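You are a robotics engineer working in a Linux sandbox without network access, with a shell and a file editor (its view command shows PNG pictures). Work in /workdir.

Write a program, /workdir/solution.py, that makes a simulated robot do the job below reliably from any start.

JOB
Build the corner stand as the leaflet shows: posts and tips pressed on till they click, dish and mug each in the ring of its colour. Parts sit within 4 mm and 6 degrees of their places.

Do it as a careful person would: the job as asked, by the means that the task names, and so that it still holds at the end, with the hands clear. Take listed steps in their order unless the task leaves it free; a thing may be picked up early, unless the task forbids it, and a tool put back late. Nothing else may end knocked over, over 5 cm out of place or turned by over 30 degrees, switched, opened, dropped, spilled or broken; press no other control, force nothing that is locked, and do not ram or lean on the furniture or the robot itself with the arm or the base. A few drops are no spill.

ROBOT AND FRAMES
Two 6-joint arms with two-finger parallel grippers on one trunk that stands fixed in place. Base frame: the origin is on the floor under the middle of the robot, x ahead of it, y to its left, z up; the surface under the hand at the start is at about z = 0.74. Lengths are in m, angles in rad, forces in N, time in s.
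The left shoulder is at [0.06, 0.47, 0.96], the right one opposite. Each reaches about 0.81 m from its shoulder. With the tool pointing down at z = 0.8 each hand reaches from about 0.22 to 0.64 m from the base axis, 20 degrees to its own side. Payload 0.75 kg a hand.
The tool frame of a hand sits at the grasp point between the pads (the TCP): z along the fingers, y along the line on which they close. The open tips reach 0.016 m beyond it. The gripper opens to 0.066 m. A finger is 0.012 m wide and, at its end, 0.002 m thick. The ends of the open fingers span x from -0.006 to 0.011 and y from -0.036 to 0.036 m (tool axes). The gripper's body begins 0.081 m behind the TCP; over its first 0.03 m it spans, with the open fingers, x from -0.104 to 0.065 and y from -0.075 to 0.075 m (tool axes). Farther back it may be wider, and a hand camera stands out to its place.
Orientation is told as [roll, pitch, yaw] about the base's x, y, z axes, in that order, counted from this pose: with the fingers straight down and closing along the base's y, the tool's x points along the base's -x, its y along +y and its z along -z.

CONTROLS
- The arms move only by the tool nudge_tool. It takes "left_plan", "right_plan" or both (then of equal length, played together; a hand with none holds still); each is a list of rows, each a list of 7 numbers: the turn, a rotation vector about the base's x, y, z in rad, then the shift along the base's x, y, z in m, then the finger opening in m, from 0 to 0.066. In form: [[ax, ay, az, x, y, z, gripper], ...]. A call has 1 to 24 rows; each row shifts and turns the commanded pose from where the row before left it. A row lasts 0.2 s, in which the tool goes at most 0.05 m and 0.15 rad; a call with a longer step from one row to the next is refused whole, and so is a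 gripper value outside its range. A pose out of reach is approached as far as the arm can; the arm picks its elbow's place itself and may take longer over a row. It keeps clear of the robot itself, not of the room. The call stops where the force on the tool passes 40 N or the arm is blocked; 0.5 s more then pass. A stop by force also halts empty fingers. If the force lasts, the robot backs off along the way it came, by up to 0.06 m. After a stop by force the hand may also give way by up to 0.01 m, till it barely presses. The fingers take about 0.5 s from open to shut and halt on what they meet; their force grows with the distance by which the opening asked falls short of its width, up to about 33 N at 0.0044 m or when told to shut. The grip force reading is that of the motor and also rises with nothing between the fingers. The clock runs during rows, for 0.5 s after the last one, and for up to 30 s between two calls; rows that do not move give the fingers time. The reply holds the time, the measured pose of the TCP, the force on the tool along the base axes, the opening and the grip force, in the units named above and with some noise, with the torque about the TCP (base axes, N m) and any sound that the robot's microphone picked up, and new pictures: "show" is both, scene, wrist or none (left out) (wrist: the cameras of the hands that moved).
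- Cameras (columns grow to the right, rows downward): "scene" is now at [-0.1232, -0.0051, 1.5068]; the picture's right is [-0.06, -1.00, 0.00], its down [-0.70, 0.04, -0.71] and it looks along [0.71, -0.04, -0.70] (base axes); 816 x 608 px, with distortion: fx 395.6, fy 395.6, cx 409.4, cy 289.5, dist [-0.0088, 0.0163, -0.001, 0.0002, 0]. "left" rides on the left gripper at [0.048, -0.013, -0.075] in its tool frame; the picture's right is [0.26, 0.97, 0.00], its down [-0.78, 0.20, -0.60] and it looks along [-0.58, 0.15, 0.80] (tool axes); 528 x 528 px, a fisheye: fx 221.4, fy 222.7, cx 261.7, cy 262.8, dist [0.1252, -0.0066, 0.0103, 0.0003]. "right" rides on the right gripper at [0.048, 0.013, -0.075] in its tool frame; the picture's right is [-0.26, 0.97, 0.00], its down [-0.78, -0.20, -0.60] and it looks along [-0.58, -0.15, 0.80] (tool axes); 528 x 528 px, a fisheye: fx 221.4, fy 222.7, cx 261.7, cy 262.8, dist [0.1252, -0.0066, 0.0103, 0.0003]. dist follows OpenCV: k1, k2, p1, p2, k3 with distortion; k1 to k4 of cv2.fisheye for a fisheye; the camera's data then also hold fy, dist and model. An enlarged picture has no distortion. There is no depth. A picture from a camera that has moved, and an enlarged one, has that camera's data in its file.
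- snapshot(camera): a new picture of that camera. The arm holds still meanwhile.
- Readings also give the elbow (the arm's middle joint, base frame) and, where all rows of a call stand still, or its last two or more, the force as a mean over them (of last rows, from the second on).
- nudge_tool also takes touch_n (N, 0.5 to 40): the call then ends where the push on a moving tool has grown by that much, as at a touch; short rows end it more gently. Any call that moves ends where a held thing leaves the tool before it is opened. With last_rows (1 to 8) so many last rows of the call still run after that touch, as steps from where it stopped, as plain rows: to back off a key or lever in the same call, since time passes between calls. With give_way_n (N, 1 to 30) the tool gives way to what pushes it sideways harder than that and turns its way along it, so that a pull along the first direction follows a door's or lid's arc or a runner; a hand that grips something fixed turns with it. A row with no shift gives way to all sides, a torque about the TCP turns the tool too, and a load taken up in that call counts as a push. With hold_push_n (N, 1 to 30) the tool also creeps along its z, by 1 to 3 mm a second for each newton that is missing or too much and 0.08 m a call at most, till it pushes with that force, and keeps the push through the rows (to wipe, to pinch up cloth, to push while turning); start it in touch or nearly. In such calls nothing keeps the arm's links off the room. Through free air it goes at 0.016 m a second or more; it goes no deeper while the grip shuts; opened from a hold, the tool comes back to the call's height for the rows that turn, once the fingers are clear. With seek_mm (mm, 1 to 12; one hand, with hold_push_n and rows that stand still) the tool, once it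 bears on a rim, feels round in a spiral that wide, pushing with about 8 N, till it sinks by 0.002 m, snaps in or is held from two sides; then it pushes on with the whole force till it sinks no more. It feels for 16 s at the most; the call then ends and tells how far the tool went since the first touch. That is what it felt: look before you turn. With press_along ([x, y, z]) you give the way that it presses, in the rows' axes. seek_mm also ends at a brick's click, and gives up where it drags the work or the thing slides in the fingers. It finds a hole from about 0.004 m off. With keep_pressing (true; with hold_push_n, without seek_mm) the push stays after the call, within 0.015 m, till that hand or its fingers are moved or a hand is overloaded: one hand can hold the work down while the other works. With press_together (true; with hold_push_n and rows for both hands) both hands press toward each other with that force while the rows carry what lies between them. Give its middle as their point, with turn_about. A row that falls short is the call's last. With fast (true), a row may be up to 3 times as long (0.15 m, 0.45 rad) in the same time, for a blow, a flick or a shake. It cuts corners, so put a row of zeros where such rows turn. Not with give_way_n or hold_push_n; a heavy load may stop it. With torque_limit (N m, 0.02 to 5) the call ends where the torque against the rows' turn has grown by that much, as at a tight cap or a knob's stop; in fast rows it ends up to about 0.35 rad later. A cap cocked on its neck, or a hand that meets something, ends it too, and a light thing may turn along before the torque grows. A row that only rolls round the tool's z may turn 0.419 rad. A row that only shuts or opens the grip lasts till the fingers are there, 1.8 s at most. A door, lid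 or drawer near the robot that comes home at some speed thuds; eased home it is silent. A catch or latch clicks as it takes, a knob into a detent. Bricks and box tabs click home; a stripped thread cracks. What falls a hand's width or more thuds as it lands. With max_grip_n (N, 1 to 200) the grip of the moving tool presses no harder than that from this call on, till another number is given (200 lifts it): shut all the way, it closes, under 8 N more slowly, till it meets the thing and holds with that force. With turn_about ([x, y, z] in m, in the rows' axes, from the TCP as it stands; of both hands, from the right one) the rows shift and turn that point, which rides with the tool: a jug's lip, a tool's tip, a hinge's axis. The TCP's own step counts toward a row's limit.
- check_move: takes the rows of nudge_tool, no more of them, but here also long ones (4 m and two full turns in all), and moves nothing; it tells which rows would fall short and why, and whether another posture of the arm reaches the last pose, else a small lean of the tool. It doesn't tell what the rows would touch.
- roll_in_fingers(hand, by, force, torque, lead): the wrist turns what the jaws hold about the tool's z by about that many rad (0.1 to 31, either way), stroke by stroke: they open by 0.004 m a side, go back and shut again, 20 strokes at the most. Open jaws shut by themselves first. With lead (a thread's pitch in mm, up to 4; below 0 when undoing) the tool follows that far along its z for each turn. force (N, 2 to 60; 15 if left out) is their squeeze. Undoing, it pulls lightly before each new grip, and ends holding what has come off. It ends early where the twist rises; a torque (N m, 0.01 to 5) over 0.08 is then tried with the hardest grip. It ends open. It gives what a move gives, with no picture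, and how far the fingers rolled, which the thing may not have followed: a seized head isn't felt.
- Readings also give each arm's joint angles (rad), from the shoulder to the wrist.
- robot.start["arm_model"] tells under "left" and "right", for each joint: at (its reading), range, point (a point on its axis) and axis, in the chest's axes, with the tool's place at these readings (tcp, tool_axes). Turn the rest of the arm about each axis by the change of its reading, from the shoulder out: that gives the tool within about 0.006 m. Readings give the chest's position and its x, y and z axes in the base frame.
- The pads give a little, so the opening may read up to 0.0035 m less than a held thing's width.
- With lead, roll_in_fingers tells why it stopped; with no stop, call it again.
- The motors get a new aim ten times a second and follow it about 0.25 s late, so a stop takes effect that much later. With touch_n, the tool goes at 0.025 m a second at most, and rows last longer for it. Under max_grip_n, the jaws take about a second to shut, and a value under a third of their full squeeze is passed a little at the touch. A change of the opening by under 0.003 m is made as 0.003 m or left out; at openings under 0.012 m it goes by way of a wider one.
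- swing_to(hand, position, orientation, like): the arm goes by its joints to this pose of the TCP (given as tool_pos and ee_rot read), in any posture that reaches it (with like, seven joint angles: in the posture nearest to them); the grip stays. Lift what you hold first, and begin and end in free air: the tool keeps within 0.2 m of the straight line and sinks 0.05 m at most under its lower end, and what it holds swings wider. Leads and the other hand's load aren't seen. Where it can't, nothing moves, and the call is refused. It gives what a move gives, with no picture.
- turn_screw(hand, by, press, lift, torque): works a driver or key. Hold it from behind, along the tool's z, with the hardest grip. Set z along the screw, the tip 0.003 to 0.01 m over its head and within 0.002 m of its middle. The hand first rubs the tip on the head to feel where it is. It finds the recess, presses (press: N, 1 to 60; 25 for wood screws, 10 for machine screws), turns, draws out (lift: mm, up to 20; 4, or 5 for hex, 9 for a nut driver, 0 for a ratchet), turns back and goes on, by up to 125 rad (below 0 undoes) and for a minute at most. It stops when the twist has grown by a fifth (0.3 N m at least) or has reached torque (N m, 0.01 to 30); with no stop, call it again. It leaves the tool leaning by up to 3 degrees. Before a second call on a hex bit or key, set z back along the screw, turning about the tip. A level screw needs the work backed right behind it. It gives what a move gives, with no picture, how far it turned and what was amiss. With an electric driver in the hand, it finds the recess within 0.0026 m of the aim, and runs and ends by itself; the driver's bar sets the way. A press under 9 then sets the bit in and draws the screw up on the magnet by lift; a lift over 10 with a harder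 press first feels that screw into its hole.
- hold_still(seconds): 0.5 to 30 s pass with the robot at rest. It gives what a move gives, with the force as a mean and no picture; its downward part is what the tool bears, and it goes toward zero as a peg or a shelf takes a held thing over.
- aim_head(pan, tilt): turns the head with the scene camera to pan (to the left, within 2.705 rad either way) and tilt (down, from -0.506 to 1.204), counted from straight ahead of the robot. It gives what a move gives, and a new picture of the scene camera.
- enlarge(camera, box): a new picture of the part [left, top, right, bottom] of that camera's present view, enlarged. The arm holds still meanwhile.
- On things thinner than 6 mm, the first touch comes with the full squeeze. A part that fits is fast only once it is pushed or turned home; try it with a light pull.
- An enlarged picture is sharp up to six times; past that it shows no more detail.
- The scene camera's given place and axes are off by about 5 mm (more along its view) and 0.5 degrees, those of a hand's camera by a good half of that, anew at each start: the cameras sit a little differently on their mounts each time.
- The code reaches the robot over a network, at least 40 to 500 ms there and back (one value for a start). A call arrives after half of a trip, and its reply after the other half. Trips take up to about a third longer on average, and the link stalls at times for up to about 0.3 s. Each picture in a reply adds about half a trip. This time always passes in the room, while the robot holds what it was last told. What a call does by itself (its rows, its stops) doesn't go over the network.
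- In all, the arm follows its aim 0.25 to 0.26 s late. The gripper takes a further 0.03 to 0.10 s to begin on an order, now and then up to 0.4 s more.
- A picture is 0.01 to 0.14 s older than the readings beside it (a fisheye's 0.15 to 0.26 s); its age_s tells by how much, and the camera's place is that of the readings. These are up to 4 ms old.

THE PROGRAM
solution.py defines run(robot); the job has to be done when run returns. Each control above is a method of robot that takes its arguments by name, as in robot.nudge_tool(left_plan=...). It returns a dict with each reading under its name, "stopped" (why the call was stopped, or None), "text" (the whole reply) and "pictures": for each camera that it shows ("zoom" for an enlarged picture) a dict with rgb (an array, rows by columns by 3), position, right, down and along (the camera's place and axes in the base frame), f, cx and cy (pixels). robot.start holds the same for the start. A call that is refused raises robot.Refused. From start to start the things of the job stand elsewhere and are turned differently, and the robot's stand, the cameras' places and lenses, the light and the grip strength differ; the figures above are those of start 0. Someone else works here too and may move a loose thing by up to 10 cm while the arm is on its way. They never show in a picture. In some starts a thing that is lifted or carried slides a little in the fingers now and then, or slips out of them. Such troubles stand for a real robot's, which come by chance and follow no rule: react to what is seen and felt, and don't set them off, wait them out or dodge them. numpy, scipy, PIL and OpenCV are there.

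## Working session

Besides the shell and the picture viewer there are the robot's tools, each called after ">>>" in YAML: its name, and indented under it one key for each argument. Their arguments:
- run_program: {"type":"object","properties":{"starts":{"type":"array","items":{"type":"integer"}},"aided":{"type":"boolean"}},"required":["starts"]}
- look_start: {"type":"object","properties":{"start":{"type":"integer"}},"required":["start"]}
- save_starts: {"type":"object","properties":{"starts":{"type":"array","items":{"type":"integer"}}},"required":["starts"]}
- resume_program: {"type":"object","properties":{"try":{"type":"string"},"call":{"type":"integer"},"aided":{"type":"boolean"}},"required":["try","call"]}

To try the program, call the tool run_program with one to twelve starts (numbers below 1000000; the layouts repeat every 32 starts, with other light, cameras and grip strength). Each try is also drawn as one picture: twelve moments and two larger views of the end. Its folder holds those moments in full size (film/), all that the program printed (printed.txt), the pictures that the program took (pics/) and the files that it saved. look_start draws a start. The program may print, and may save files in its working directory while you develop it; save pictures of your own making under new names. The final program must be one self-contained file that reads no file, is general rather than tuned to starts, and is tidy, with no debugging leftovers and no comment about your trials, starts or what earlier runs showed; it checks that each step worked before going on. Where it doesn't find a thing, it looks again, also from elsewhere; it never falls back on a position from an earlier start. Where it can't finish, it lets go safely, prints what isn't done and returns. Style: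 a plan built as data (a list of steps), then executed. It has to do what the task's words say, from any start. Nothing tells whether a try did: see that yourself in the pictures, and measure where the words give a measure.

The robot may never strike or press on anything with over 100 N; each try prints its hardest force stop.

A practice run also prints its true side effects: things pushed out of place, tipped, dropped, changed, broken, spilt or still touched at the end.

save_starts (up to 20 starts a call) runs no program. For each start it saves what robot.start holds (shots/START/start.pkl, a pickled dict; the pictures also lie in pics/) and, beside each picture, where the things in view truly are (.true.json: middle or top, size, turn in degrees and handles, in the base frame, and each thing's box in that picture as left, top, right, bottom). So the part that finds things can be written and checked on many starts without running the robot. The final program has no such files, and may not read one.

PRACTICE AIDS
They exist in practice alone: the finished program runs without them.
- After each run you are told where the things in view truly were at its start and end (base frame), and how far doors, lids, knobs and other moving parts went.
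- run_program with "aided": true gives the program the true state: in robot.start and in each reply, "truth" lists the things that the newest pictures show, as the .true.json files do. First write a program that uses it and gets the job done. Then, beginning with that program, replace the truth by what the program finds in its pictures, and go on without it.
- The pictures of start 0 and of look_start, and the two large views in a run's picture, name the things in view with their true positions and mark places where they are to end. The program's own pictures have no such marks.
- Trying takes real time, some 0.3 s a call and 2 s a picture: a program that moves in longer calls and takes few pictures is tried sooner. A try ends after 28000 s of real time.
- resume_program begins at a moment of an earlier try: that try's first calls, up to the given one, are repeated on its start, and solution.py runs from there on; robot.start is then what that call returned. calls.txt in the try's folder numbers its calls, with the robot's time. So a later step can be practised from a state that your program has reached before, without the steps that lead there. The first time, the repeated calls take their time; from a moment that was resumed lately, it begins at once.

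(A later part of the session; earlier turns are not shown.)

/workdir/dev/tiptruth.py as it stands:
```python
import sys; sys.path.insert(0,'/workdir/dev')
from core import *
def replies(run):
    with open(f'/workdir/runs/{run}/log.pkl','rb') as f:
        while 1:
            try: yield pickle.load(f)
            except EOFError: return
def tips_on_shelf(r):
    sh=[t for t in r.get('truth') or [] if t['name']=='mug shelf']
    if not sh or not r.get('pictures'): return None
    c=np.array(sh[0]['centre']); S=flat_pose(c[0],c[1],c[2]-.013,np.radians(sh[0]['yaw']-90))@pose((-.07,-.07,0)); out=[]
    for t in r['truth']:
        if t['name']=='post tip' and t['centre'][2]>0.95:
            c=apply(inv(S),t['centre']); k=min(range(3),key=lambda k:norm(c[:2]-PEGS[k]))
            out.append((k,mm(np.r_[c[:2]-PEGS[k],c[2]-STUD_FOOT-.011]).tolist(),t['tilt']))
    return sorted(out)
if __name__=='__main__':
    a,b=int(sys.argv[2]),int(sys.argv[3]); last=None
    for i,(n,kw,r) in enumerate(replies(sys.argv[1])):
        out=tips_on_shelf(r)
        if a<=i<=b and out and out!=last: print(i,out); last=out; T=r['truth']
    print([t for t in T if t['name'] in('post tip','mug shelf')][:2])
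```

```bash
cd /workdir; cat src/e_arm.py src/g_routes.py
```

```text
# ----------------------------------------------------------------------------
# The arms
# ----------------------------------------------------------------------------

OPEN = 0.066
ROW_SHIFT, ROW_TURN, MAX_ROWS = 0.045, 0.135, 24
FINGERS_DOWN = about(Y, np.pi)

# Waist, shoulder, elbow, forearm roll, wrist and tool roll: all zero with the arm stretched straight ahead.
JOINT_AXES = (Z, Y, Y, X, Y, X)
JOINT_LOW = np.array([-2.0, -2.7, 0.45, -2.9, 0.22, -2.9])
JOINT_HIGH = np.array([2.0, -0.17, 2.7, 2.9, 2.12, 2.9])
SLACK = np.array([1.4, 11.0, 5.0, 2.2, 2.8, 1.8]) * 1e-3  # half of each joint's friction band, rad
STIFFNESS = np.array([76.0, 295.0, 295.0, 62.0, 125.0, 10.0])  # of each joint's motor, N m per rad


def leaning(heading, lean):
    """The tool's pose with the fingers leaning from straight down toward a heading."""
    return about(Z, heading) @ about(Y, -np.asarray(lean)) @ FINGERS_DOWN


def within_limits(joints, margin):
    return ((joints > JOINT_LOW + margin) & (joints < JOINT_HIGH - margin)).all(-1)


class Linkage:
    """The kinematics of an arm."""

    def __init__(self, model, chest):
        joints = np.array([*np.array(model["point"])[[1, 3, 5]], model["tcp"]]) + chest
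        self.shoulder = joints[0]
        self.upper, self.fore, self.hand = norm(np.diff(joints, axis=0), axis=1)

    def frames(self, joints):
        """The frame at each joint, and last that of the tool."""
        frames = [pose(self.shoulder)]
        for axis, angle, length in zip(JOINT_AXES, joints.T, (0, self.upper, self.fore, 0, 0, self.hand)):
            frames.append(frames[-1] @ about(axis, angle) @ pose((length, 0, 0)))
        return frames[:-1] + [frames[-1] @ about(Y, np.pi / 2)]

    def tool(self, joints):
        return self.frames(joints)[-1]

    def joints(self, tools, least_bend=0.0):
        """The joint angles for poses of the tool; a pose out of reach is drawn in toward the shoulder."""
        x, y, z = (tools[..., :3, 3] - self.hand * tools[..., :3, Z] - self.shoulder).T
        cosine = (x * x + y * y + z * z - self.upper ** 2 - self.fore ** 2) / (2 * self.upper * self.fore)
        waist, bend = np.arctan2(y, x), np.arccos(np.clip(cosine, -1, np.cos(least_bend)))
        pitch = -np.arctan2(z, np.hypot(x, y)) - np.arctan2(np.sin(bend), self.upper / self.fore + np.cos(bend))
        wrist = about(Y, -pitch - bend) @ about(Z, -waist) @ tools @ about(Y, -np.pi / 2)
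        return np.stack([waist, pitch, bend, np.arctan2(wrist[..., 1, 0], -wrist[..., 2, 0]),
                         np.arccos(np.clip(wrist[..., 0, 0], -1, 1)),
                         np.arctan2(wrist[..., 0, 1], wrist[..., 0, 2])], -1)

    def jacobian(self, joints, point=(0, 0, 0)):
        """How a point of the tool moves and turns with each joint."""
        *frames, tool = self.frames(joints)
        axes = np.array([frame[:3, axis] for frame, axis in zip(frames, JOINT_AXES)])
        return np.vstack([np.cross(axes, apply(tool, point) - np.array(frames)[:, :3, 3]).T, axes.T])


class Arm:
    """One arm. Its `pose` is where the tool truly is: the readings, corrected by what the cameras saw."""

    def __init__(self, robot, name):
        self.robot, self.name, self.side = robot, name, 1 if name == "left" else -1
        self.linkage = Linkage(robot.start["arm_model"][name], np.array(robot.start["chest position"]))
        # The errors of the readings: in the joints, in the shoulder's place, in the tool's frame,
        # and one in the tool's frame that wanders as the arm moves.
        self.error, self.wander = np.zeros(21), spread(0.0012, 0.007)
        self.covariance = block_diag(np.diag(np.square([0.025, 0.01, 0.015, 0.06, 0.03, 0.03, 0.008, 0.008, 0.003])),
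                                     spread(0.003, 0.012), self.wander)
        self.hand, self.limbs = (Thing(kind, pose(), hand_solids(self.side, OPEN)) for kind in ("hand", "limbs"))
        self.held, self.clicked, self.joints, self.bad_postures = None, False, np.zeros(6), []
        self.read(robot.start)
        self.camera = Rig(inv(self.pose) @ camera_pose(robot.start["pictures"][name]))
        # The motors' aim lies beyond the joints by a sag, and by the friction band on the side last taken up.
        self.aim, self.sag, self.slack, self.opening = self.joints, np.zeros(6), np.zeros(6), OPEN

    @property
    def pose(self):
        return self.hand.pose

    def reading(self, name):
        return np.array(self.reply[f"{self.name}_{name}"], float)

    def listen(self, reply):
        self.clicked |= "snap" in str(reply.get("heard"))

    def read(self, reply):
        self.reply = reply
        self.listen(reply)
        axes = Rotation.from_euler("xyz", self.reading("ee_rot")).as_matrix()
        joints = self.linkage.joints(pose(self.reading("tool_pos"), axes) @ FINGERS_DOWN)
        kept = np.exp(-norm(joints - self.joints))
        fade = np.r_[np.ones(15), np.full(6, kept)]
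        self.error, self.covariance = fade * self.error, np.outer(fade, fade) * self.covariance
        self.covariance[15:, 15:] += (1 - kept ** 2) * self.wander
        self.joints, self.gap = joints, float(self.reading("finger_gap"))
        before, self.hand.pose = self.pose, self.true_pose(joints)
        if self.held:
            self.held.pose = self.pose @ inv(before) @ self.held.pose
        self.hand.reshape(hand_solids(self.side, self.gap))
        self.limbs.reshape(limb_solids([frame[:3, 3] for frame in self.linkage.frames(joints + self.error[:6])[1:4]]))

    def tool_error(self):
        return twisted(pose(), self.error[9:15] + self.error[15:])

    def true_pose(self, joints):
        return pose(self.error[6:9]) @ self.linkage.tool(joints + self.error[:6]) @ self.tool_error()

    def joints_for(self, goals, least_bend=0.0):
        tools = pose(-self.error[6:9]) @ goals @ inv(self.tool_error())
        return self.linkage.joints(tools, least_bend + self.error[2]) - self.error[:6]

    def heading(self, point):
        x, y, _ = point - self.linkage.shoulder
        return np.arctan2(y, x)

    def bringing(self, frame, height):
        """The tool's pose that brings the held part to a height over a frame."""
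        return raised(frame, height) @ inv(self.held.pose) @ self.pose

    def error_slopes(self):
        axes = block_diag(self.pose[:3, :3], self.pose[:3, :3])
        return np.hstack([self.linkage.jacobian(self.joints + self.error[:6]), np.eye(6, 3), axes, axes])

    def doubt(self):
        """The covariance of the tool's true pose."""
        slopes = self.error_slopes()
        return slopes @ self.covariance @ slopes.T + spread(0.0002, 0.001)

    def looseness(self, slide):
        """The covariance of the held thing's pose: it slides most readily down between the pads, and pivots there."""
        axes, lever = self.pose[:3, :3], self.held.place - self.pose[:3, 3]
        carry = np.block([[axes, np.cross(axes.T, lever).T], [np.zeros((3, 3)), axes]])
        play = np.diag(np.square([slide / 2, 0.0007, slide / 2, 0.025, 20 * slide, 0.025]))
        return carry @ play @ carry.T + spread(0, 0, height=slide)

    def learn(self, doubt_left):
        """Takes over a pose of the hand that was found in a picture."""
        slopes, doubt = self.error_slopes(), self.doubt()
        gain = self.covariance @ slopes.T @ inv(doubt)
        for _ in range(3):
            self.error = self.error + gain @ twist_between(self.true_pose(self.joints), self.pose)
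        self.error[15:] += slopes[:, 15:].T @ twist_between(self.true_pose(self.joints), self.pose)
        self.covariance = self.covariance - gain @ (doubt - doubt_left) @ gain.T

    def play(self, aims, free=True):
        """Leads the motors' aim through a list of joint angles."""
        rows, before = [], self.joints
        for aim in aims:
            twist = twist_between(self.linkage.tool(self.aim), self.linkage.tool(aim))
            count = int(max(norm(twist[:3]) / ROW_SHIFT, norm(twist[3:]) / ROW_TURN)) + 1
            rows += [[*map(float, np.roll(twist / count, 3)), float(self.opening)]] * count
            self.aim = aim
        for first in range(0, len(rows), MAX_ROWS):
            self.read(self.robot.nudge_tool(**{f"{self.name}_plan": rows[first:first + MAX_ROWS]}))
            stop = self.reply["stopped"] or next((key for key in self.reply if "out of reach" in key), None)
            if stop:
                self.aim, self.slack = self.joints + self.sag + self.strain(), np.zeros(6)
                raise Trouble(f"the {self.name} arm stopped: {stop}")
        if free:
            lag, moved = self.aim - self.joints - self.sag, self.joints - before
            excess = lag - np.where(moved * self.slack > 0.002, self.slack * SLACK, np.clip(lag, -SLACK, SLACK))
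            LOG("lag", self, excess)
            self.sag = self.sag + excess * (1.0 if norm(moved) > 0.15 else 0.5)

    def strain(self):
        """How far the motors' aim lies beyond the joints, going by the force that is read."""
        load = np.r_[self.reading("ft_force"), self.reading("torque")]
        return -self.linkage.jacobian(self.joints).T @ load / STIFFNESS

    def aims_along(self, path):
        """The aims that lead through a list of joint angles, with each joint's friction band taken up."""
        aims = []
        for joints, target in zip([self.joints, *path], path):
            self.slack = np.where(abs(target - joints) > 2e-4, np.sign(target - joints), self.slack)
            aims.append(target + self.sag + self.slack * SLACK)
        return aims

    def follow(self, path, free=True):
        """Goes through a list of joint angles and comes to rest gently."""
        *path, last, end = [self.joints, *path]
        self.play(self.aims_along([*path, last, *easing(last, end)][1:]), free)

    def move(self, goal, stride=0.02, free=True):
        """Goes to a true pose along a straight line."""
        twist = twist_between(self.pose, goal)
        count = int(max(norm(twist[:3]) / stride, norm(twist[3:]) / 0.08)) + 1
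        line = np.array([twisted(self.pose, twist * k / count) for k in range(1, count + 1)])
        path = self.joints_for(line, JOINT_LOW[2] - 0.05)
        if abs(np.diff([self.joints, *path], axis=0)).max() > 0.8:
            raise Trouble(f"the {self.name} wrist cannot follow a straight line here")
        self.follow(path, free)

    def settle(self, goal, point, across=0.0007, angle=0.025, tries=4):
        """Brings a point of the tool to where it would be at the goal, as nearly as a few small steps can."""
        tolerance = np.array([across, across, 0.002, angle, angle, angle])
        for _ in range(tries):
            miss = twist_between(self.pose @ pose(point), goal @ pose(point))
            if norm(miss[:2]) < across and (abs(miss) < tolerance).all():
                return
            jacobian = self.linkage.jacobian(self.joints + self.error[:6], point)
            step = self.least_step(jacobian / tolerance[:, None], miss / tolerance)
            self.play(easing(self.aim, np.where(step == 0, self.aim, self.aims_along([self.joints + step])[0])))

    def least_step(self, jacobian, miss):
        """The joints' step for a small miss; a joint turns back through its friction band only if it must."""
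        choices = []
        for still in itertools.product((False, True), repeat=2):
            moving, step = ~np.array([False, *still, False, False, False]), np.zeros(6)
            step[moving] = np.linalg.lstsq(jacobian[:, moving], miss, rcond=None)[0]
            scatter = moving * (0.0003 + 0.15 * abs(step) + 0.1 * SLACK * abs(np.sign(step) - self.slack))
            choices.append((norm(jacobian @ step - miss) ** 2 + norm(jacobian * scatter) ** 2, step))
        return min(choices, key=lambda choice: choice[0])[1]

    def press(self, goal, point, forces, least=0.0):
        """Presses down at a point of the tool with one force after the other, keeping it straight over the goal.

        It ends early after a click, once the least force is reached, or where the tool sinks well below the goal.
        """
        def held():
            return self.joints_for(raised(goal, self.pose[2, 3] - goal[2, 3]))

        trim = np.zeros(6)
        for force in forces:
            levers = -self.linkage.jacobian(self.joints + self.error[:6], point)[Z]
            self.slack = np.clip(levers / 0.05, -1, 1) * (force > 0)
            aim = held() + self.sag + self.slack * SLACK + trim + force * levers / STIFFNESS
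            self.play(np.linspace(self.aim, aim, 4)[1:], free=False)
            LOG("press", self, force, goal)
            if (self.clicked and force >= least) or self.pose[2, 3] < goal[2, 3] - 0.007:
                return
            trim += 0.5 * (held() - self.joints)

    def grip(self, opening):
        self.opening = opening
        self.rest()

    def rest(self):
        self.play([self.aim], free=False)


def easing(start, end):
    return [start + share * (end - start) for share in (0.6, 0.9, 1.0)]


# ----------------------------------------------------------------------------
# Grasps, and routes from where a part is to its seat
# ----------------------------------------------------------------------------

# The ways to hold each round part: the width between the fingers, how far off the axis and how high they hold it,
# how far beyond the TCP, and what that costs.
HOLDS = {"post": [(0.018, 0, 0.068, 0.002, 0.0), (0.018, 0, 0.068, 0.011, 0.5)],
         "tip": [(0.02, 0, 0.0145, 0.009, 0.0), (0.02, 0, 0.012, 0.011, 0.5)],
         "dish": [(0.056, 0, 0.016, 0.009, 0.5), (WALL, 0.0265, 0.016, 0.009, 0.0), (WALL, -0.0265, 0.016, 0.009, 0.0)],
         "mug": [(0.048, 0, 0.052, 0.002, 0.0), (0.048, 0, 0.06, 0.011, 0.8)]}
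RELAY_COST = 5.0
JOINT_STRIDES = np.array([0.045, 0.06, 0.1, 0.12, 0.12, 0.12])


class Grasp(NamedTuple):
    tool: np.ndarray    # the tool's pose in the part's frame
    width: np.ndarray   # of the part between the fingers
    cost: np.ndarray


class Route(NamedTuple):
    cost: float
    part: Thing
    arm: Arm
    tool: np.ndarray    # the tool's pose as it takes the part
    width: float
    ghosts: list        # if the part is only set aside: things that it is to keep clear of, though they are not there


def cheapest(routes):
    return min(routes, key=lambda route: route.cost)


def opening_for(width):
    return np.minimum(width + 0.02, OPEN) * (width > 0)


def grasps_of(kind):
    """All the grasps of a part: a round one is held by its sides or its wall, a shelf by its wall."""
    def fingers_at(point, heading, leans, depth, width, costs):
        return pose(point) @ leaning(heading, leans) @ pose((-0.003, 0, -depth)), np.full(len(leans), width), costs

    families = []
    for width, aside, height, depth, cost in HOLDS.get(kind, ()):
        leans = np.arange(-3.1, 3.15, 0.1) if kind in ("post", "tip") else np.arange(-0.3, 1.0 if aside else 1.5, 0.05)
        costs = cost + np.minimum((leans - 0.35) ** 2, 1.5)
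        families.append(fingers_at((0, aside, height), 0, leans, depth, width, costs))
    if kind not in HOLDS:
        leans, wall = np.arange(-0.3, 0.75, 0.1), quadrant(WALL / 2)
        for start, end, share in ((0, 1, 0.42), (0, 1, 0.54), (-1, 0, 0.58), (-1, 0, 0.46), (4, 5, 0.5), (9, 10, 0.5)):
            along = wall[end] - wall[start]
            point = (*wall[start] + share * along, 0.022)
            families += [fingers_at(point, np.arctan2(y, x), leans, 0.009, WALL, (leans - 0.2) ** 2)
                         for x, y in (along, -along)]
    return Grasp(*map(np.concatenate, zip(*families)))


def pushes_on(part):
    """The ways to press on a part's top with the shut fingers leaning so far that the outer side of one lies level."""
    leans, sides = np.array(list(itertools.product((1.04, 1.11, 1.18), (-1, 1)))).T
    backs = FINGER_BACK * np.c_[np.ones(6), -sides, np.ones(6)]
    return Grasp(pose(2 * part.middle) @ leaning(0, leans) @ about(Z, sides * np.pi / 2) @ pose(-backs),
                 np.zeros(6), 5 * (1.18 - leans))


def same_poses(kind, frame):
    """The poses in which a part looks as it does in this one, and in which the fingers can get round it."""
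    return frame @ all_round(1 if kind not in ROUND else 24 if abs(frame[2, 2]) > 0.5 else 2)


def surface_points(solid, spacing):
    points = []
    for a, b, c in solid.corners()[ConvexHull(solid.corners()).simplices]:
        count = int(max(norm(b - a), norm(c - a), norm(c - b)) / spacing * 1.5) + 1
        points += [a + (i * (b - a) + j * (c - a)) / count for i in range(count + 1) for j in range(count + 1 - i)]
    points = np.array(points)
    return np.vstack([solid.corners(), points[np.unique(points // spacing, axis=0, return_index=True)[1]]])


@functools.cache
def hand_points(side):
    """Points on the shut hand, how they move as it opens, and the distance that each is to keep."""
    parts = list(map(surface_points, hand_solids(side, 0), (0.005, 0.005, 0.012, 0.012, 0.02, 0.028, 0.02, 0.014)))
    points = np.vstack(parts)
    parting = np.repeat([-0.5, 0.5, -0.5, 0.5, 0, 0, 0, 0], list(map(len, parts)))
    return points, np.outer(parting, (0, 1, 0)), 0.08 * (FINGER[0][2] - points[:, Z])


class Terrain:
    """The things as seen from straight above: how high they reach, and how much room there is beside them."""

    CELL, LAYER = 0.0025, 0.003
    CORNER = REACH_LOW - 0.05

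    def __init__(self, things):
        marks = map(np.arange, self.CORNER, REACH_HIGH + 0.1, [self.CELL] * 2)
        self.cells = np.stack(np.meshgrid(*marks, indexing="ij"), -1)
        self.height = heights(things, self.cells.reshape(-1, 2))[0].reshape(self.cells.shape[:2])
        levels = np.arange(TABLE_TOP + 1e-4, self.height.max() + self.LAYER, self.LAYER)
        self.beside = np.array([cv2.distanceTransform((self.height < z).astype(np.uint8), cv2.DIST_L2, 5).clip(0, 255)
                                .astype(np.uint8) for z in levels])

    def room_at(self, points):
        """How far each point could be moved sideways before it met something."""
        row, column = np.moveaxis(np.clip((points[..., :2] - self.CORNER) / self.CELL + 0.5, 0,
                                          np.array(self.height.shape) - 1).astype(int), -1, 0)
        layer = np.clip((points[..., Z] - TABLE_TOP) / self.LAYER + 1, 0, len(self.beside) - 1).astype(int)
        above = points[..., Z] > self.height[row, column]
        return np.where(above, self.beside[layer, row, column] - 0.5, -1) * self.CELL

    def room(self, arm, joints, opening, under=0.001, load=np.zeros((0, 3))):
        """The room round an arm in each posture, with some points that it carries and a gap kept under it all."""
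        points, parting, margins = hand_points(arm.side)
        _, _, elbow, wrist, *_ = arm.linkage.frames(joints + arm.error[:6])
        forearm = np.linspace(elbow[:, :3, 3], wrist[:, :3, 3], 12, axis=1)
        tools = arm.true_pose(joints)
        points = np.hstack([apply(tools, points + np.multiply.outer(opening, parting)), apply(tools, load), forearm])
        margins = np.r_[margins, np.zeros(len(load)), np.full(12, 0.05)]
        return (self.room_at(points - np.outer(margins + under, UP)) - margins).min(1)

    def free_spots(self, radius):
        """Places among the things, and so surely over the table, where the floor is level and clear all round."""
        outline = self.cells[self.height > TABLE_TOP + 0.001]
        sides = ConvexHull(outline).equations
        disc = cv2.getStructuringElement(cv2.MORPH_ELLIPSE, (2 * int(radius / self.CELL) + 1,) * 2)
        free = ((cv2.dilate(self.height, disc) - cv2.erode(self.height, disc) < 0.001)
                & (self.height < TABLE_TOP + 0.007) & (self.cells @ sides[:, :2].T + sides[:, 2] < -0.02).all(-1))
        spots = np.dstack([self.cells, self.height])[free]
        depths = cv2.distanceTransform(free.astype(np.uint8), cv2.DIST_L2, 5)[free]
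        chosen = []
        while len(spots):
            chosen.append(spots[depths.argmax()])
            apart = norm(spots - chosen[-1], axis=1) > 0.045
            spots, depths = spots[apart], depths[apart]
        return chosen

    def path(self, arm, goal, opening):
        """Joint angles that lead straight up, across at the least safe height, and straight down to the goal."""
        load = np.zeros((0, 3))
        if arm.held:
            load = apply(inv(arm.pose) @ arm.held.pose, np.vstack([surface_points(s, 0.012) for s in arm.held.solids]))

        def rising(end, rise):
            line = raised(end, np.linspace(0, rise, int(rise / 0.025) + 2))
            return arm.joints_for(line, JOINT_LOW[2]).clip(JOINT_LOW - 0.1, JOINT_HIGH)

        for height in max(arm.pose[2, 3], goal[2, 3]) + np.arange(0, 0.4, 0.025):
            up, down = (rising(end, height - end[2, 3]) for end in (arm.pose, goal))
            across = np.linspace(up[-1], down[-1], int(max(abs(down[-1] - up[-1]) / JOINT_STRIDES)) + 2)
            path = np.vstack([up[1:], across[1:], down[-2::-1]])
            if self.room(arm, across, opening, 0.025, load).min() > 0.025 and abs(np.diff(path, axis=0)).max() < 0.6:
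                return path
        raise Trouble(f"the {arm.name} arm has no free way")


class Planner:
    """Chooses the arm, the grasp and any stops on the table by which a part gets to its seat."""

    def __init__(self, scene, part, seat, ghosts=(), leniency=0.0):
        self.arms, self.part, self.seats = scene.arms, part, same_poses(part.kind, seat)
        self.grasps, self.ghosts, self.leniency = grasps_of(part.kind), ghosts, leniency
        others = [thing for thing in scene.things if thing is not part]
        self.now = Terrain(others)
        self.later = Terrain([*others, *ghosts]) if ghosts else self.now

    def costs(self, terrain, arm, frames, grasps, leniency):
        """How awkward it is to hold the part in each frame by each grasp; infinite where it can't be done."""
        tools = (frames[:, None] @ grasps.tool).reshape(-1, 4, 4)
        openings = np.tile(opening_for(grasps.width), len(frames))
        wrists = tools[:, :2, 3] - arm.linkage.hand * tools[:, :2, Z]
        usable = np.flatnonzero((tools[:, 2, Z] < -0.25) & (norm(wrists, axis=1) > WRIST_TO_TRUNK)
                                & (apply(tools, HAND_BULGE)[:, 0, X] > BODY_FRONT))
        costs = np.full(len(tools), np.inf)
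        margin = np.array([0.0, 0.02, 0.05, 0.15, 0.08, 0.15]) * (1 - leniency)
        for height in (0.025, 0.0):
            joints = arm.joints_for(raised(tools[usable], height)).reshape(-1, 6)
            within = within_limits(joints, margin)
            usable, joints = usable[within], joints[within]
        for some in np.array_split(np.arange(len(usable)), len(usable) // 300 + 1) if len(usable) else ():
            room = terrain.room(arm, joints[some], openings[usable[some]], 0.001 - 0.002 * leniency)
            _, _, bend, roll, wrist, spin = joints[some].T
            costs[usable[some]] = np.where(
                room < 0.003 - 0.002 * leniency, np.inf,
                (0.006 / room.clip(0.001, 0.02)) ** 2 + (np.maximum(0.95 - bend, 0) / 0.33) ** 2
                + (np.maximum(0.7 - wrist, 0) / 0.35) ** 2 + 0.6 * roll ** 2 + 0.08 * spin ** 2
                + sum(2.5 * np.exp(-(norm(joints[some] - bad, axis=1) / 0.4) ** 2) for bad in arm.bad_postures))
        return costs.reshape(len(frames), len(grasps.tool))

    def direct(self):
        """For each arm and grasp: the cost of going straight to the seat."""
        return {arm: self.costs(self.later, arm, self.seats, self.grasps, self.leniency).min(0) + self.grasps.cost
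                for arm in self.arms}

    def relays(self):
        """Poses in which the part may be put down, the cost of going on from each, and the cost for each arm
        and grasp of going by way of them."""
        kind = self.part.kind
        attitudes = [pose()] if kind in ROUND else list(upright(kind, 12))
        if self.part.pose[2, 2] < 0.5 and kind in LYING_RADIUS:
            attitudes += list(lying(kind, 12))
        spots = np.repeat(self.later.free_spots(0.7 * self.part.size + 0.01), len(attitudes), axis=0)
        if not len(spots):
            raise Trouble(f"there is no room to put the {kind} down")
        stops = [same_poses(kind, pose(spot) @ attitude) for spot, attitude in zip(spots, itertools.cycle(attitudes))]
        sizes = [len(stop) for stop in stops]
        hard_to_see = 1.5 * (kind == "tip") * (spots[:, Z] < TABLE_TOP + 0.002)  # wood on wood
        reach = {arm: np.minimum.reduceat(self.costs(self.later, arm, np.vstack(stops), self.grasps, self.leniency),
                                          np.cumsum(sizes) - sizes) for arm in self.arms}
        relayed = self.direct
        for _ in range(3):
            rest = RELAY_COST + hard_to_see + np.min([(reach[arm] + np.minimum(self.direct[arm], relayed[arm])).min(1)
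                                                      for arm in self.arms], axis=0)
            relayed = {arm: (reach[arm] + rest[:, None]).min(0) + self.grasps.cost for arm in self.arms}
        return np.vstack(stops), np.repeat(rest, sizes), relayed

    def best(self, frame, grasps, onward, terrain):
        """The best of some grasps of the part in a frame, given for each arm and grasp the cost of going on."""
        frames, routes = same_poses(self.part.kind, frame), []
        for arm in self.arms:
            costs = self.costs(terrain, arm, frames, grasps, self.leniency) + onward[arm]
            which, grasp = np.unravel_index(costs.argmin(), costs.shape)
            tool = frames[which] @ grasps.tool[grasp]
            routes.append(Route(costs.min(), self.part, arm, tool, grasps.width[grasp], self.ghosts))
        return cheapest(routes)

    def pick(self, onward, terrain):
        return self.best(self.part.pose, self.grasps, onward, terrain)

    def push(self):
        pushes = pushes_on(self.part)
        return self.best(self.seats[0], pushes, dict.fromkeys(self.arms, pushes.cost), self.now)

    def straight(self):
        return self.pick(self.direct, self.now)

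    def relayed(self):
        return self.pick(self.relays[2], self.now)

    def hemmed_in(self):
        """Whether the part will be hard to take once the ghosts are there."""
        anywhere = dict.fromkeys(self.arms, self.grasps.cost)
        return self.pick(anywhere, self.later).cost > self.pick(anywhere, self.now).cost + RELAY_COST

    def place(self, arm, to_seat):
        """Where a held part is to go next: its pose there and, unless that is its seat, the height to let go at."""
        def costs_at(frames):
            return self.costs(self.later, arm, frames, grasp, 1.0)[:, 0]

        grasp = Grasp((inv(self.part.pose) @ arm.pose)[None], np.array([arm.gap]), 0.0)
        seat_costs = costs_at(self.seats) + (0 if to_seat else np.inf)
        if seat_costs.min() > RELAY_COST + 3:
            stops, rest, _ = self.relays
            for fall in (0.0, 0.008, 0.016, 0.03):
                costs = costs_at(raised(stops, fall)) + np.minimum(rest, 100) + 200 * bool(fall)
                if costs.min() < seat_costs.min():
                    return stops[costs.argmin()], fall
        if np.isinf(seat_costs.min()):
            raise Trouble(f"there is no place for the {self.part.kind}")
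        return self.seats[seat_costs.argmin()], None
```

```bash
cd /workdir; cat src/f_scene.py
```

```text
# ----------------------------------------------------------------------------
# What is where
# ----------------------------------------------------------------------------

REACH_LOW, REACH_HIGH = np.array([0.17, -0.7]), np.array([0.87, 0.85])
CAMERA_DOUBT, ON_PEG_DOUBT = spread(0.005, 0.01), spread(0.0006, 0.06, height=0.002)
LOOK_ALIKES = [("tray",), ("leaflet",), FLAT, ("post",), ("mug",), ("dish",), ("tip",)]
SEEN, PLAIN, EXACT = 0.35, 0.55, 0.75  # the likeness of a thing that is there, is plain to see, and is well placed


def attitudes_of(kind):
    """Lists of the ways in which a thing may rest, the usual ones first."""
    if kind == "tray":
        return [upright(kind, 60)[:30]]
    if kind == "leaflet":
        return [about(Z, np.linspace(-0.4, 0.4, 11))]
    if kind not in ROUND:
        return [upright(kind, 40)]
    if kind == "tip":
        return [[pose(), *lying(kind, 12)], [spun(Thing(kind, pose()), (0, np.pi, 0))]]
    return [[pose()]] + ([lying(kind, 32)] if kind in LYING_RADIUS else [])


def sliding(thing, shift):
    """The covariance of a thing that may have slid on what it rests on; a lying post may have an end on something."""
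    rise = shift / 2 if thing.kind == "post" and thing.lies else 1e-5
    yaw = 1e-5 if thing.kind in ROUND and not thing.lies else shift / thing.size
    return spread(shift, rise / thing.size, rise, yaw)


def spun(thing, rotation):
    """A thing's pose after a turn about its middle."""
    return pose(thing.centre, turn(rotation)) @ pose(-thing.centre) @ thing.pose


def overlapping(low, high, count):
    """Some spans that overlap and together reach from low to high."""
    marks = np.linspace(low, high, 2 * count + 2)
    return zip(marks[0::2], marks[3::2])


def overlaps(thing, others):
    """Whether a thing would stand where one of the others is."""
    spots = thing.centre[:2] + thing.size * DISC
    spots = spots[heights([thing], spots)[1] >= 0]
    return (heights(others, spots)[0] > thing.corners[:, Z].min() + 0.004).mean() > 0.08


class Scene:
    """The things on the table, as the cameras have seen them."""

    def __init__(self, robot, arms):
        self.robot, self.arms = robot, arms
        self.table = Thing("table", pose((0.4, 0.08, TABLE_TOP)))
        self.things = [self.table]
        self.head = Rig(camera_pose(robot.start["pictures"]["scene"]))
        self.floors = [("table", "tray")]  # the kinds of things on which a round part may rest
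        self.doubted = []  # places at which a hand's camera did not show what was expected
        self.witness = None  # an arm whose camera is pointed at the other's work

    @property
    def bodies(self):
        """The things and the arms."""
        return self.things + [body for arm in self.arms for body in (arm.hand, arm.limbs)]

    def of_kind(self, *kinds):
        return [thing for thing in self.things if thing.kind in kinds]

    def loose(self, *kinds):
        return [thing for thing in self.of_kind(*kinds) if not thing.holder]

    def missing(self, kind):
        return STOCK[kind] - len(self.of_kind(kind))

    def work_area(self):
        """The near right and the far left corner of the part of the table that the arms can reach."""
        corners = self.table.corners[:, :2]
        return np.maximum(corners.min(0) + 0.01, REACH_LOW), np.minimum(corners.max(0) - 0.01, REACH_HIGH)

    def in_work_area(self, points):
        low, high = self.work_area()
        return ((points[:, :2] > low) & (points[:, :2] < high)).all(1)

    def aim_head(self):
        x, y, z = np.r_[np.mean(self.work_area(), axis=0), TABLE_TOP] - self.head.pose[:3, 3]
        reply = self.robot.aim_head(pan=float(np.arctan2(y, x)), tilt=float(np.arctan2(-z, np.hypot(x, y))))
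        self.head.pose = camera_pose(reply["pictures"]["scene"])

    def view(self, arm=None, points=None):
        """A new picture by an arm's camera or else the head's, enlarged round some points if they are given."""
        camera, *carrier = (arm.name, arm.hand, arm.camera.pose) if arm else ("scene", self.head)
        if points is None:
            reply = self.robot.snapshot(camera=camera)
        else:
            whole = View(self.robot.start["pictures"][camera], *carrier)
            pixels = whole.project(points)
            size = whole.size * np.clip((np.ptp(pixels, axis=0) / whole.size).max() * 1.1, 1 / 6, 0.9)
            corner = np.clip((pixels.min(0) + pixels.max(0) - size) / 2, 0, whole.size - size)
            reply = self.robot.enlarge(camera=camera, box=[int(side) for side in (*corner, *(corner + size))])
        for listener in self.arms:
            listener.listen(reply)
        return View(reply["pictures"][camera if points is None else "zoom"], *carrier)

    def calibrate_camera(self, arm):
        """Finds how the camera sits on the hand, from where it shows the open fingertips."""
        pictures = [self.robot.start["pictures"][arm.name], self.robot.snapshot(camera=arm.name)["pictures"][arm.name]]
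        views = [View(picture, arm.camera) for picture in pictures]
        fingers = Thing("fingers", pose(), fingertips(OPEN, "finger"))
        things = [fingers, Thing("backdrop", pose(), [box((-5, 5), (-5, 5), (0.3, 0.4), "paper")])]
        start = arm.camera.pose

        def attempt(shift):
            hunt(views, things, [fingers], arm.camera, spread(shift, 0.001))
            fit(views, things, [fingers], {arm.camera: spread(0.003, 0.002)}, (4, 3, 3), {arm.camera: start})
            return likeness(views, things, [fingers])[0]

        keep_best([arm.camera], attempt, (0.002, 0.004, 0.006, 0.008))
        LOG("camera", arm.name, twist_between(start, arm.camera.pose), likeness(views, things, [fingers]))

    def landmarks(self):
        return [thing for thing in self.of_kind(*STOCK) if thing.kind != "leaflet" and not thing.in_hand]

    def refine(self, views, head_doubt):
        """Lays all known things on the head's pictures; the parts' sizes tell how the head truly stands."""
        parts = [thing for thing in self.landmarks() if thing.kind != "tray"]
        fit(views, self.bodies, parts,
            {self.head: head_doubt, **{part: sliding(part, 0.01) for part in parts if not part.holder}})
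        for tray in self.of_kind("tray"):
            self.slide_to_fit(views, tray)

    def survey(self, zoom=1):
        """Checks from the head that every thing is where it was, and looks for those that are not."""
        tiles = itertools.product(*map(overlapping, *self.work_area(), (zoom, 4 * zoom)))
        views = [self.view(), *[self.view(points=level(list(itertools.product(*tile)), TABLE_TOP)) for tile in tiles]]
        if self.landmarks():
            self.follow_flat_parts(views)
            self.refine(views, CAMERA_DOUBT / 25)
        for thing in filter(self.is_free, self.landmarks()):
            quality, share = self.sighting(views, thing)
            LOG("recheck", thing, quality, share)
            if quality < (1.3 * SEEN if thing.kind == "tray" else SEEN / 2) and share > 0.4:
                self.things.remove(thing)
        self.search(views)

    def follow_flat_parts(self, views):
        """Finds the base, with all that is on it, and the loose shelves again if they do not fit the views well."""
        for flat, shifts in itertools.product(self.loose(*FLAT), [(0.01,), (0.02, 0.007), (0.05, 0.015)]):
            parts = [thing for thing in self.things if thing.moves_with(flat)]
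            before, best = flat.pose, likeness(views, self.bodies, parts)[0]
            if best < EXACT:
                for shift in shifts:
                    hunt(views[:1] if shift > 0.02 else views, self.bodies, parts, flat, sliding(flat, shift))
                fit(views, self.bodies, parts, {flat: sliding(flat, 0.004)}, (5, 3))
                LOG("follow", flat.kind, shifts, best, likeness(views, self.bodies, parts)[0], twist_between(before, flat.pose))
                others = [other for other in self.loose(*FLAT) if other is not flat]
                if likeness(views, self.bodies, parts)[0] < best + 0.05 or overlaps(flat, others):
                    move_body(flat, twist_between(flat.pose, before), self.things)

    def sighting(self, views, thing):
        """The likeness of a thing to these views, and the share of its outline that nothing hides."""
        bodies = self.bodies + [thing] * (thing not in self.things)
        quality, count = likeness(views, bodies, [thing])
        quality *= colouring(max(views, key=lambda view: view.detail(thing.centre)), bodies, thing)
        return quality, count / (likeness(views, [self.table, thing], [thing])[1] + 1)

    def search(self, views):
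        """Looks in these views for the things whose places are not known."""
        from_head = views[0].rig is self.head
        for kinds in LOOK_ALIKES if from_head else LOOK_ALIKES[2:]:
            floors = self.floors if kinds[0] in ROUND else [("table",)] if "tray" in kinds else self.floors[:1]
            for attitudes in attitudes_of(kinds[0]):
                if not any(map(self.missing, kinds)):
                    break

                def guess(scanned):
                    return [thing for floor in floors
                            for thing in self.guesses(kinds, attitudes, self.of_kind(*floor), scanned)]

                shown, guesses = views, guess(views[1:] if from_head and kinds[0] in ROUND else views[:1])
                if from_head and "tip" in kinds and self.arms:
                    shown = self.close_ups(guesses)
                    guesses = guess(shown)
                self.find(kinds, shown, guesses)
                if "tray" in kinds:
                    self.settle_trays()
                elif from_head and "base" in kinds:
                    self.refine(views, CAMERA_DOUBT)

    def settle_trays(self):
        """Places the table by the trays, and forgets the parts that were taken to rest lower than a tray's floor."""
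        trays = self.of_kind("tray")
        if not self.missing("tray"):
            self.table.pose = pose(np.mean([tray.place for tray in trays], axis=0))
        for part in self.loose(*PARTS):
            if self.is_free(part) and overlaps(part, trays):
                self.things.remove(part)

    def is_free(self, thing):
        """Whether a thing is not clicked fast and carries nothing."""
        return not thing.fast and not any(other.holder is thing for other in self.things)

    def close_ups(self, things):
        views = []
        for thing in things:
            if not any(view.shows(view.project(thing.centre), 60) for view in views):
                views.append(self.view(points=thing.centre[None]))
        return views

    def guesses(self, kinds, attitudes, floors, views):
        """Things at the poses at which a quick scan of the views finds their outline best."""
        kind, count = kinds[0], 2 * sum(map(self.missing, kinds)) + 4
        scanned = [guess for view in views
                   for guess in scan(view, self.bodies, floors, kind, attitudes, self.in_work_area)]
        chosen, places = [], 0
        for score, frame in sorted(scanned, key=lambda guess: -guess[0]):
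            thing = Thing(kind, frame)
            near = [other for other in chosen if norm(other.centre - thing.centre) < 0.35 * thing.size + 0.005]
            if places == count or score < SEEN / 2:
                break
            if (len(near) < 4 and all(norm(twist_between(other.pose, frame)[3:]) > 0.7 for other in near)
                    and (kind not in ROUND or self.in_work_area(thing.corners).all())):
                chosen.append(thing)
                places += not near
        return chosen

    def find(self, kinds, views, guesses):
        """Adds the best matches among some guesses for the missing things of kinds that have the same outline."""
        candidates = [Thing(kind, guess.pose) for guess in guesses for kind in kinds if self.missing(kind)]
        for thing in candidates:
            self.slide_to_fit(views, thing)

        def merit(thing):
            others = self.of_kind("tray") if thing.kind == "tray" else self.of_kind(*PARTS, "leaflet")
            if not self.missing(thing.kind) or overlaps(thing, others):
                return 0
            quality, share = self.sighting(views, thing)
            return quality * min(1, 2 * share) * 0.6 ** self.doubts(thing)

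        while candidates:
            merits = {thing: merit(thing) for thing in candidates}
            best = max(merits, key=merits.get)
            LOG("found", best.kind, merits[best], best, False, sorted(merits.values())[::-1])
            if merits[best] < (0.7 * SEEN if best.kind == "tray" else SEEN):
                return
            self.things.append(best)
            candidates = [thing for thing in candidates if thing is not best and merits[thing] > SEEN / 2]

    def slide_to_fit(self, views, thing, arm=None):
        """Slides a resting thing, or one that an arm holds, to where it fits the views best; gives its likeness."""
        bodies = self.bodies + [thing] * (thing not in self.things)
        doubt = arm.looseness if arm else functools.partial(sliding, thing)
        hunt(views, bodies, [thing], thing, doubt(0.002 + 0.06 * thing.size), 0.25)
        fit(views, bodies, [thing], {thing: doubt(0.004)}, (5, 3))
        return likeness(views, bodies, [thing])[0]

    def choose_way_round(self, views, part, other_ways, arm=None):
        """Takes a part to be another way round than thought, if that fits the views clearly better."""
        fits = []
        for frame in [part.pose, *other_ways]:
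            part.pose = frame
            fits.append((self.slide_to_fit(views, part, arm), part.pose))
        LOG("ways", np.round([fitted[0] for fitted in fits], 2))
        best = max(fits, key=lambda fitted: fitted[0])
        part.pose = (best if best[0] > max(fits[0][0] + 0.1, PLAIN) else fits[0])[1]

    def doubts(self, thing):
        return sum(norm(thing.centre - place) < 0.008 for place in self.doubted)

    def doubt(self, thing):
        """Notes that a thing may not be where it was seen; a small one on the table is then looked for anew."""
        self.doubted.append(thing.centre)
        if thing.kind in ROUND and not thing.holder and thing.corners[:, Z].min() < TABLE_TOP + 0.01:
            self.things.remove(thing)

    def look(self, arm, part=None, support=None, reach=0.35):
        """Finds from an arm's camera where its hand truly is, and where the things within some reach of it are.

        The part is the one that the hand is about to take, holds or has let go. Unless it stands on the table,
        the head's camera and the witness look at it from other sides.
        """
        arm.rest()
        if self.witness not in (None, arm):
            self.witness.read(arm.reply)  # an arm at rest keeps sinking
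        views = [self.view(arm)]
        landmarks = [thing for thing in self.landmarks() if norm(thing.centre - views[0].eye) < reach + thing.size]
        starts = {body: body.pose for body in (self.head, *self.bodies)}
        priors = {arm.hand: arm.doubt(), **{thing: sliding(thing, 0.0015) for thing in landmarks if not thing.holder}}
        hunt(views, self.bodies, landmarks, arm.hand, 2 * arm.doubt())
        if part and (support or part.in_hand or part.lies):
            corners = np.vstack([thing.corners for thing in (part, support) if thing])
            for other in [None] + [self.witness] * bool(self.witness):
                views.append(self.view(other, corners))
                priors[views[-1].rig] = other.doubt() if other else CAMERA_DOUBT / 10
            if support and support.holder:
                priors[support] = sliding(support, 0.0005)
            fit(views, self.bodies, [thing for thing in landmarks if thing is not part], priors, (6,), starts)
        if part:
            priors[part] = self.hunt_held(views, arm) if part.in_hand else self.hunt_resting(views, part, support)
        subjects = landmarks + [part] * (part not in (None, *landmarks))
        doubts = fit(views, self.bodies, subjects, priors,
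                     starts={body: frame for body, frame in starts.items() if body is not part})
        LOG("look", self, arm, part, views, subjects, starts,
            (likeness(views[:1], self.bodies, landmarks)[0], likeness(views, self.bodies, [part])[0] if part else 1))
        unseen = self.unseen(views, landmarks, part, support)
        # What is only seen in passing keeps the place that the head found for it.
        updated = [] if unseen else [arm.hand, part, support and support.root]
        for body, frame in starts.items():
            if body is self.head or not any(body.moves_with(other) for other in updated):
                body.pose = frame
        if unseen:
            raise Trouble(f"the {arm.name} camera does not show the {unseen} where expected")
        arm.learn(doubts[arm.hand] + spread(0.0004, 0.002))
        if part and part.pose[:3, Z] @ starts[part][:3, Z] < 0.9:
            raise Trouble(f"the {part.kind} is another way round")
        return views

    def hunt_held(self, views, arm):
        """Finds a held part again if it has slid in the fingers, and gives the covariance of its pose."""
        part, slide = arm.held, 0.001
        for reach in (0.003, 0.01):
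            expected, before = part.pose, likeness(views, self.bodies, [part])[0]
            if reach > 0.003 and before > SEEN:
                break
            hunt(views, self.bodies, [part], part, arm.looseness(reach))
            if likeness(views, self.bodies, [part])[0] > before + 0.15:
                slide = 0.003
            else:
                part.pose = expected
        if part.kind == "tip" and likeness(views, self.bodies, [part])[0] < 0.6:
            self.choose_way_round(views, part, [spun(part, k * np.pi / 2 * arm.pose[:3, Y]) for k in (1, 2, 3)], arm)
        return arm.looseness(slide)

    def hunt_resting(self, views, part, support):
        """Finds a resting part, and which way round a lying one is; gives the covariance of its pose."""
        doubt = ON_PEG_DOUBT if part.holder else spread(0.002, 0.03) if support else sliding(part, 0.004)
        hunt(views, self.bodies, [part], part, doubt)
        if part.kind == "tip" and not support:
            floor = part.centre - (LYING_RADIUS["tip"] if part.lies else part.middle[Z]) * UP
            self.choose_way_round(views, part, pose(floor) @ np.concatenate(attitudes_of("tip")))
        elif part.lies:
            self.choose_way_round(views, part, [spun(part, np.pi * UP)])
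        return doubt

    def unseen(self, views, landmarks, part, support):
        """Names what the views ought to show and do not; away from the table the other parts do not matter."""
        quality, count = likeness(views[:1], self.bodies, [thing for thing in landmarks
                                                           if not support or thing.root is support.root])
        if quality < SEEN and (count > 40 or not support):
            return "things near it"
        others = [thing for thing in landmarks if not (support or thing.holder or self.doubts(thing))]
        for thing in filter(None, [part, support, *others]):
            quality, count = likeness(views, self.bodies, [thing])
            if thing is part:
                gone = quality < (SEEN / 2 if support or part.in_hand else SEEN)
            else:
                gone = count > 40 and quality < (SEEN if thing is support else SEEN / 4)
            if gone:
                self.doubt(thing)
                return thing.kind
        return None
```

```bash
cd /workdir; ls runs | tail -30; cat dev/t40.py; ls runs/039_start1019 | head; cat runs/039_start1019/printed.txt; cat dev/runner.py
```

```text
036_start30
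036_start5
037_start17
037_start20
038_start12
038_start13
038_start17
038_start2
038_start20
038_start22
038_start7
038_start9
039_start1000
039_start1002
039_start1006
039_start1007
039_start1010
039_start1013
039_start1017
039_start1019
040_start1019
040_start2019
040_start2022
040_start2027
040_start2042
040_start2043
040_start2046
040_start2047
044_start2043
045_start2043
import sys; sys.path.insert(0,'/workdir/dev')
from tiptruth import *
run,a,b=sys.argv[1],int(sys.argv[2]),int(sys.argv[3]); prev=None
def P(r,h): return pose(r[h+'_tool_pos'],Rotation.from_euler('xyz',r[h+'_ee_rot']).as_matrix())
for i,(n,kw,r) in enumerate(replies(run)):
    if a<=i<=b and n=='nudge_tool':
        h='left' if 'left_plan' in kw else 'right'; rows=np.array(kw[h+'_plan']); 
        T=P(prev,h)
        for row in rows: T=twisted(T,np.roll(row[:6],3))
        print(i,h,len(rows),'shift',mm(rows[:,3:6].sum(0)),'lagchange',mm(twist_between(P(r,h),T)),'pos',r[h+'_tool_pos'],'F',r[h+'_ft_force'],'dt %.1f'%(r['time']-prev['time']))
        if any('out of' in k for k in r) or r['stopped']: print('    ',r['text'][:420].replace('\n',' | '), {k:v for k,v in r.items() if 'out of' in k})
    if 'left_tool_pos' in r: prev=r
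    if i>b: break
calls.txt
film
film.png
pics
printed.txt
solution.py
Trouble: the fingers did not close on the post
Trouble: the left arm stopped: stopped in row 3 (left hand): the force on the tool passed its limit at 42 N (the readings are from after the stop); the commanded pose is now the measured one
Trouble: the left arm stopped: stopped in row 1 (left hand): the force on the tool passed its limit at 40 N (the readings are from after the stop); the commanded pose is now the measured one
Trouble: the fingers did not close on the tip
Trouble: the tip is another way round
Trouble: the left arm stopped: left hand out of reach, approached as far as the arm can
Trouble: the left camera does not show the mug shelf where expected
Trouble: the left camera does not show the things near it where expected
Trouble: the left camera does not show the mug shelf where expected
Trouble: the left camera does not show the things near it where expected
Trouble: the left camera does not show the things near it where expected
Trouble: the left camera does not show the mug shelf where expected
Trouble: the left camera does not show the things near it where expected
Trouble: the left camera does not show the things near it where expected
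Not done: tip on the mug shelf, tip on the mug shelf, mug on the mug shelf
import sys,time,io,traceback; sys.path.insert(0,'/workdir/dev')
import core
from core import *
from tiptruth import tips_on_shelf
class P(pickle.Pickler):
    def persistent_id(s,o): return 'robot' if isinstance(o,Rec) else None
def run(robot):
    cv2.setNumThreads(1)
    cfg=json.load(open('/workdir/dev/cfg.json')); rec=Rec(robot); out=open('dev.log','w'); t0=time.time(); S=dict(n=0,truth=[],base=0)
    def say(*a): print('%3d %4.0f'%(rec.n+S['base'],time.time()-t0),*a,file=out,flush=True)
    put=rec._put
    def _put(name,kw,r):
        if r.get('truth') and r.get('pictures'): S['truth']=r['truth']
        if r.get('heard'): say('   heard',r['heard'])
        if r.get('stopped'): say('   STOPPED',r['stopped'],[r.get(h+'_ft_force') for h in('left','right')])
        for k in r:
            if 'out of reach' in k: say('   SHORT',r[k])
        put(name,kw,r); rec._last=r
    rec._put=_put
    NAMES={'marble stand base':'base','bamboo post':'post','post tip':'tip','round soap dish':'dish','tooth mug':'mug'}
    def err(t):
        if t is None: return None
        c=[(np.array(u['centre']),u) for u in S['truth'] if NAMES.get(u['name'],u['name'])==t.kind]
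        if not c: return None
        mid=apply(t.pose,{'base':(.07,.07,.016),'soap shelf':(.07,.07,.0145),'mug shelf':(.07,.07,.013),'dish':(0,0,.0115),'mug':(0,0,.037)}.get(t.kind,t.middle))
        p,u=min(c,key=lambda a:norm(a[0]-mid)); return mid-p,u
    def LOG(tag,*a):
        if tag=='camera': say(tag,a[0],mm(a[1]),'q%.2f'%a[2][0])
        elif tag=='found':
            if a[1]>0.2: e=err(a[2]); say(tag,a[0],'%.2f'%a[1],a[2].centre.round(3),'axis',a[2].pose[:3,2].round(1),mm(e[0]) if e else '')
        elif tag=='lag':
            if abs(a[1]).max()>0.02 or abs(a[0].sag).max()>0.05: say('   LAG',a[0].name,(a[1]*1e3).round(),'sag',(a[0].sag*1e3).round(),'q',a[0].joints.round(2),'F',a[0].reading('ft_force'))
        elif tag=='recheck':
            if a[1]<0.45: say(tag,a[0].kind,'q%.2f share%.2f'%a[1:])
        elif tag=='look':
            sc,arm,part,views,subjects,starts,q=a; S['n']+=1; E=all_edges(views,sc.bodies,subjects)
            for e in E: e.search(3)
            if cfg.get('dump'):
                keep=[(v.rgb,v.gradients) for v in views]
                for v in views: v.rgb=cv2.imencode('.png',v.rgb.astype(np.uint8))[1]; v.gradients={}
                with open('look%03d.pk'%S['n'],'wb') as f: P(f).dump((sc,arm,part,views,subjects))
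                for v,(a_,b_) in zip(views,keep): v.rgb,v.gradients=a_,b_
            ims=[draw(v,E) for v in views]; ims=[cv2.resize(im,(int(im.shape[1]*528/im.shape[0]),528)) for im in ims]
            cv2.imwrite('dbg%03d_%s.jpg'%(S['n'],part.kind.replace(' ','') if part else 'x'),np.hstack(ims)[...,::-1],[1,92])
            e=err(part); eb=err((sc.of_kind('base') or [None])[0])
            rel=''
            if part and part.in_hand: rel=' inhand '+str(mm(twist_between(inv(starts[arm.hand])@starts[part],inv(arm.pose)@part.pose)))
            elif part: rel=' part '+str(mm(twist_between(starts[part],part.pose)[:3]))
            say('  look#%d'%S['n'],'q',np.round(q,2),'hand',mm(twist_between(starts[arm.hand],arm.pose)),rel,*(['err',mm(e[0]-eb[0]),'tilt',e[1]['tilt']] if e and eb else []))
        elif tag=='route':
            r=a[1]; g=inv(r.part.pose)@r.tool; say('ROUTE',r.part.kind+'(aside)'*bool(r.ghosts),'on the x',r.arm.name,'cost %.1f lean %.2f w%.0f'%(r.cost,np.arccos(np.clip(-r.tool[2,2],-1,1)),r.width*1e3),r.part.place.round(3),r.arm.joints_for(r.tool).round(2))
        elif tag=='push': r=a[0]; say(' PUSH',r.part.kind,r.arm.name,'cost %.1f lean %.2f'%(r.cost,np.arccos(-r.tool[2,2])),r.arm.joints_for(r.tool).round(2))
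        elif tag=='grasp': arm,part,g=a; say('  grasp miss',mm(twist_between(part.pose@g,arm.pose)))
        elif tag=='deliver': arm,f,seated=a; say(' deliver','seat' if seated else 'stop',f[:3,3].round(3),'gap %.1f'%(arm.gap*1e3),arm.joints_for(f@inv(arm.held.pose)@arm.pose).round(2))
        elif tag in('hover','down'): part,seat=a[-2:]; say('  '+tag,mm(twist_between(seat,part.pose)))
        elif tag=='press': arm,f,st=a; say('  press',f,mm(twist_between(st,arm.pose)),'F',arm.reading('ft_force'))
        elif tag=='state':
            b=a[0]
            keep,b.troubles=b.troubles,None
            with open('state%03d.pk'%(rec.n+S['base']),'wb') as f: P(f).dump((b,rec.start))
            b.troubles=keep
            if cfg.get('steps') and 13-len(b.to_do())>=cfg['steps']: raise SystemExit
        elif tag=='truth':
            if S['truth'] or a: say('  TRUTH',tips_on_shelf(rec.snapshot(camera='scene')),*a)
        else: say(tag,*a)
    core.LOG=LOG; core.print=lambda *a:(say('PRINT',*a),print(*a))
    if cfg.get('patch'): exec(open('/workdir/dev/patch.py').read(),core.__dict__)
    try:
        if robot.start.get('time')==0: core.run(rec)
        else:
            def when(run,call): return next(float(l.split()[1]) for l in open(glob.glob('/workdir/runs/%s*/calls.txt'%run)[0]) if l.split()[0]==str(call))
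            cfg['resume']=min(cfg['resume'],key=lambda c:abs(when(c[0],c[-1])-robot.start['time'])); S['base']=cfg['resume'][1]; say('resumed',cfg['resume'])
            u=pickle.Unpickler(open(glob.glob('/workdir/runs/%s/state%03d.pk'%tuple(cfg['resume'][:2]))[0],'rb')); u.persistent_load=lambda p:rec
            b,rec.start=u.load(); upgrade(b); S['base']=cfg['resume'][-1]; cfg['rec']=rec; cfg['now']=robot.start; b.troubles=(Trouble,rec.Refused); (core.experiment(b,cfg) if cfg.get('experiment') else b.build())
    except SystemExit: pass
    except Exception:
        say(traceback.format_exc()); print('CRASH',traceback.format_exc()[-300:])
    say('end')
```

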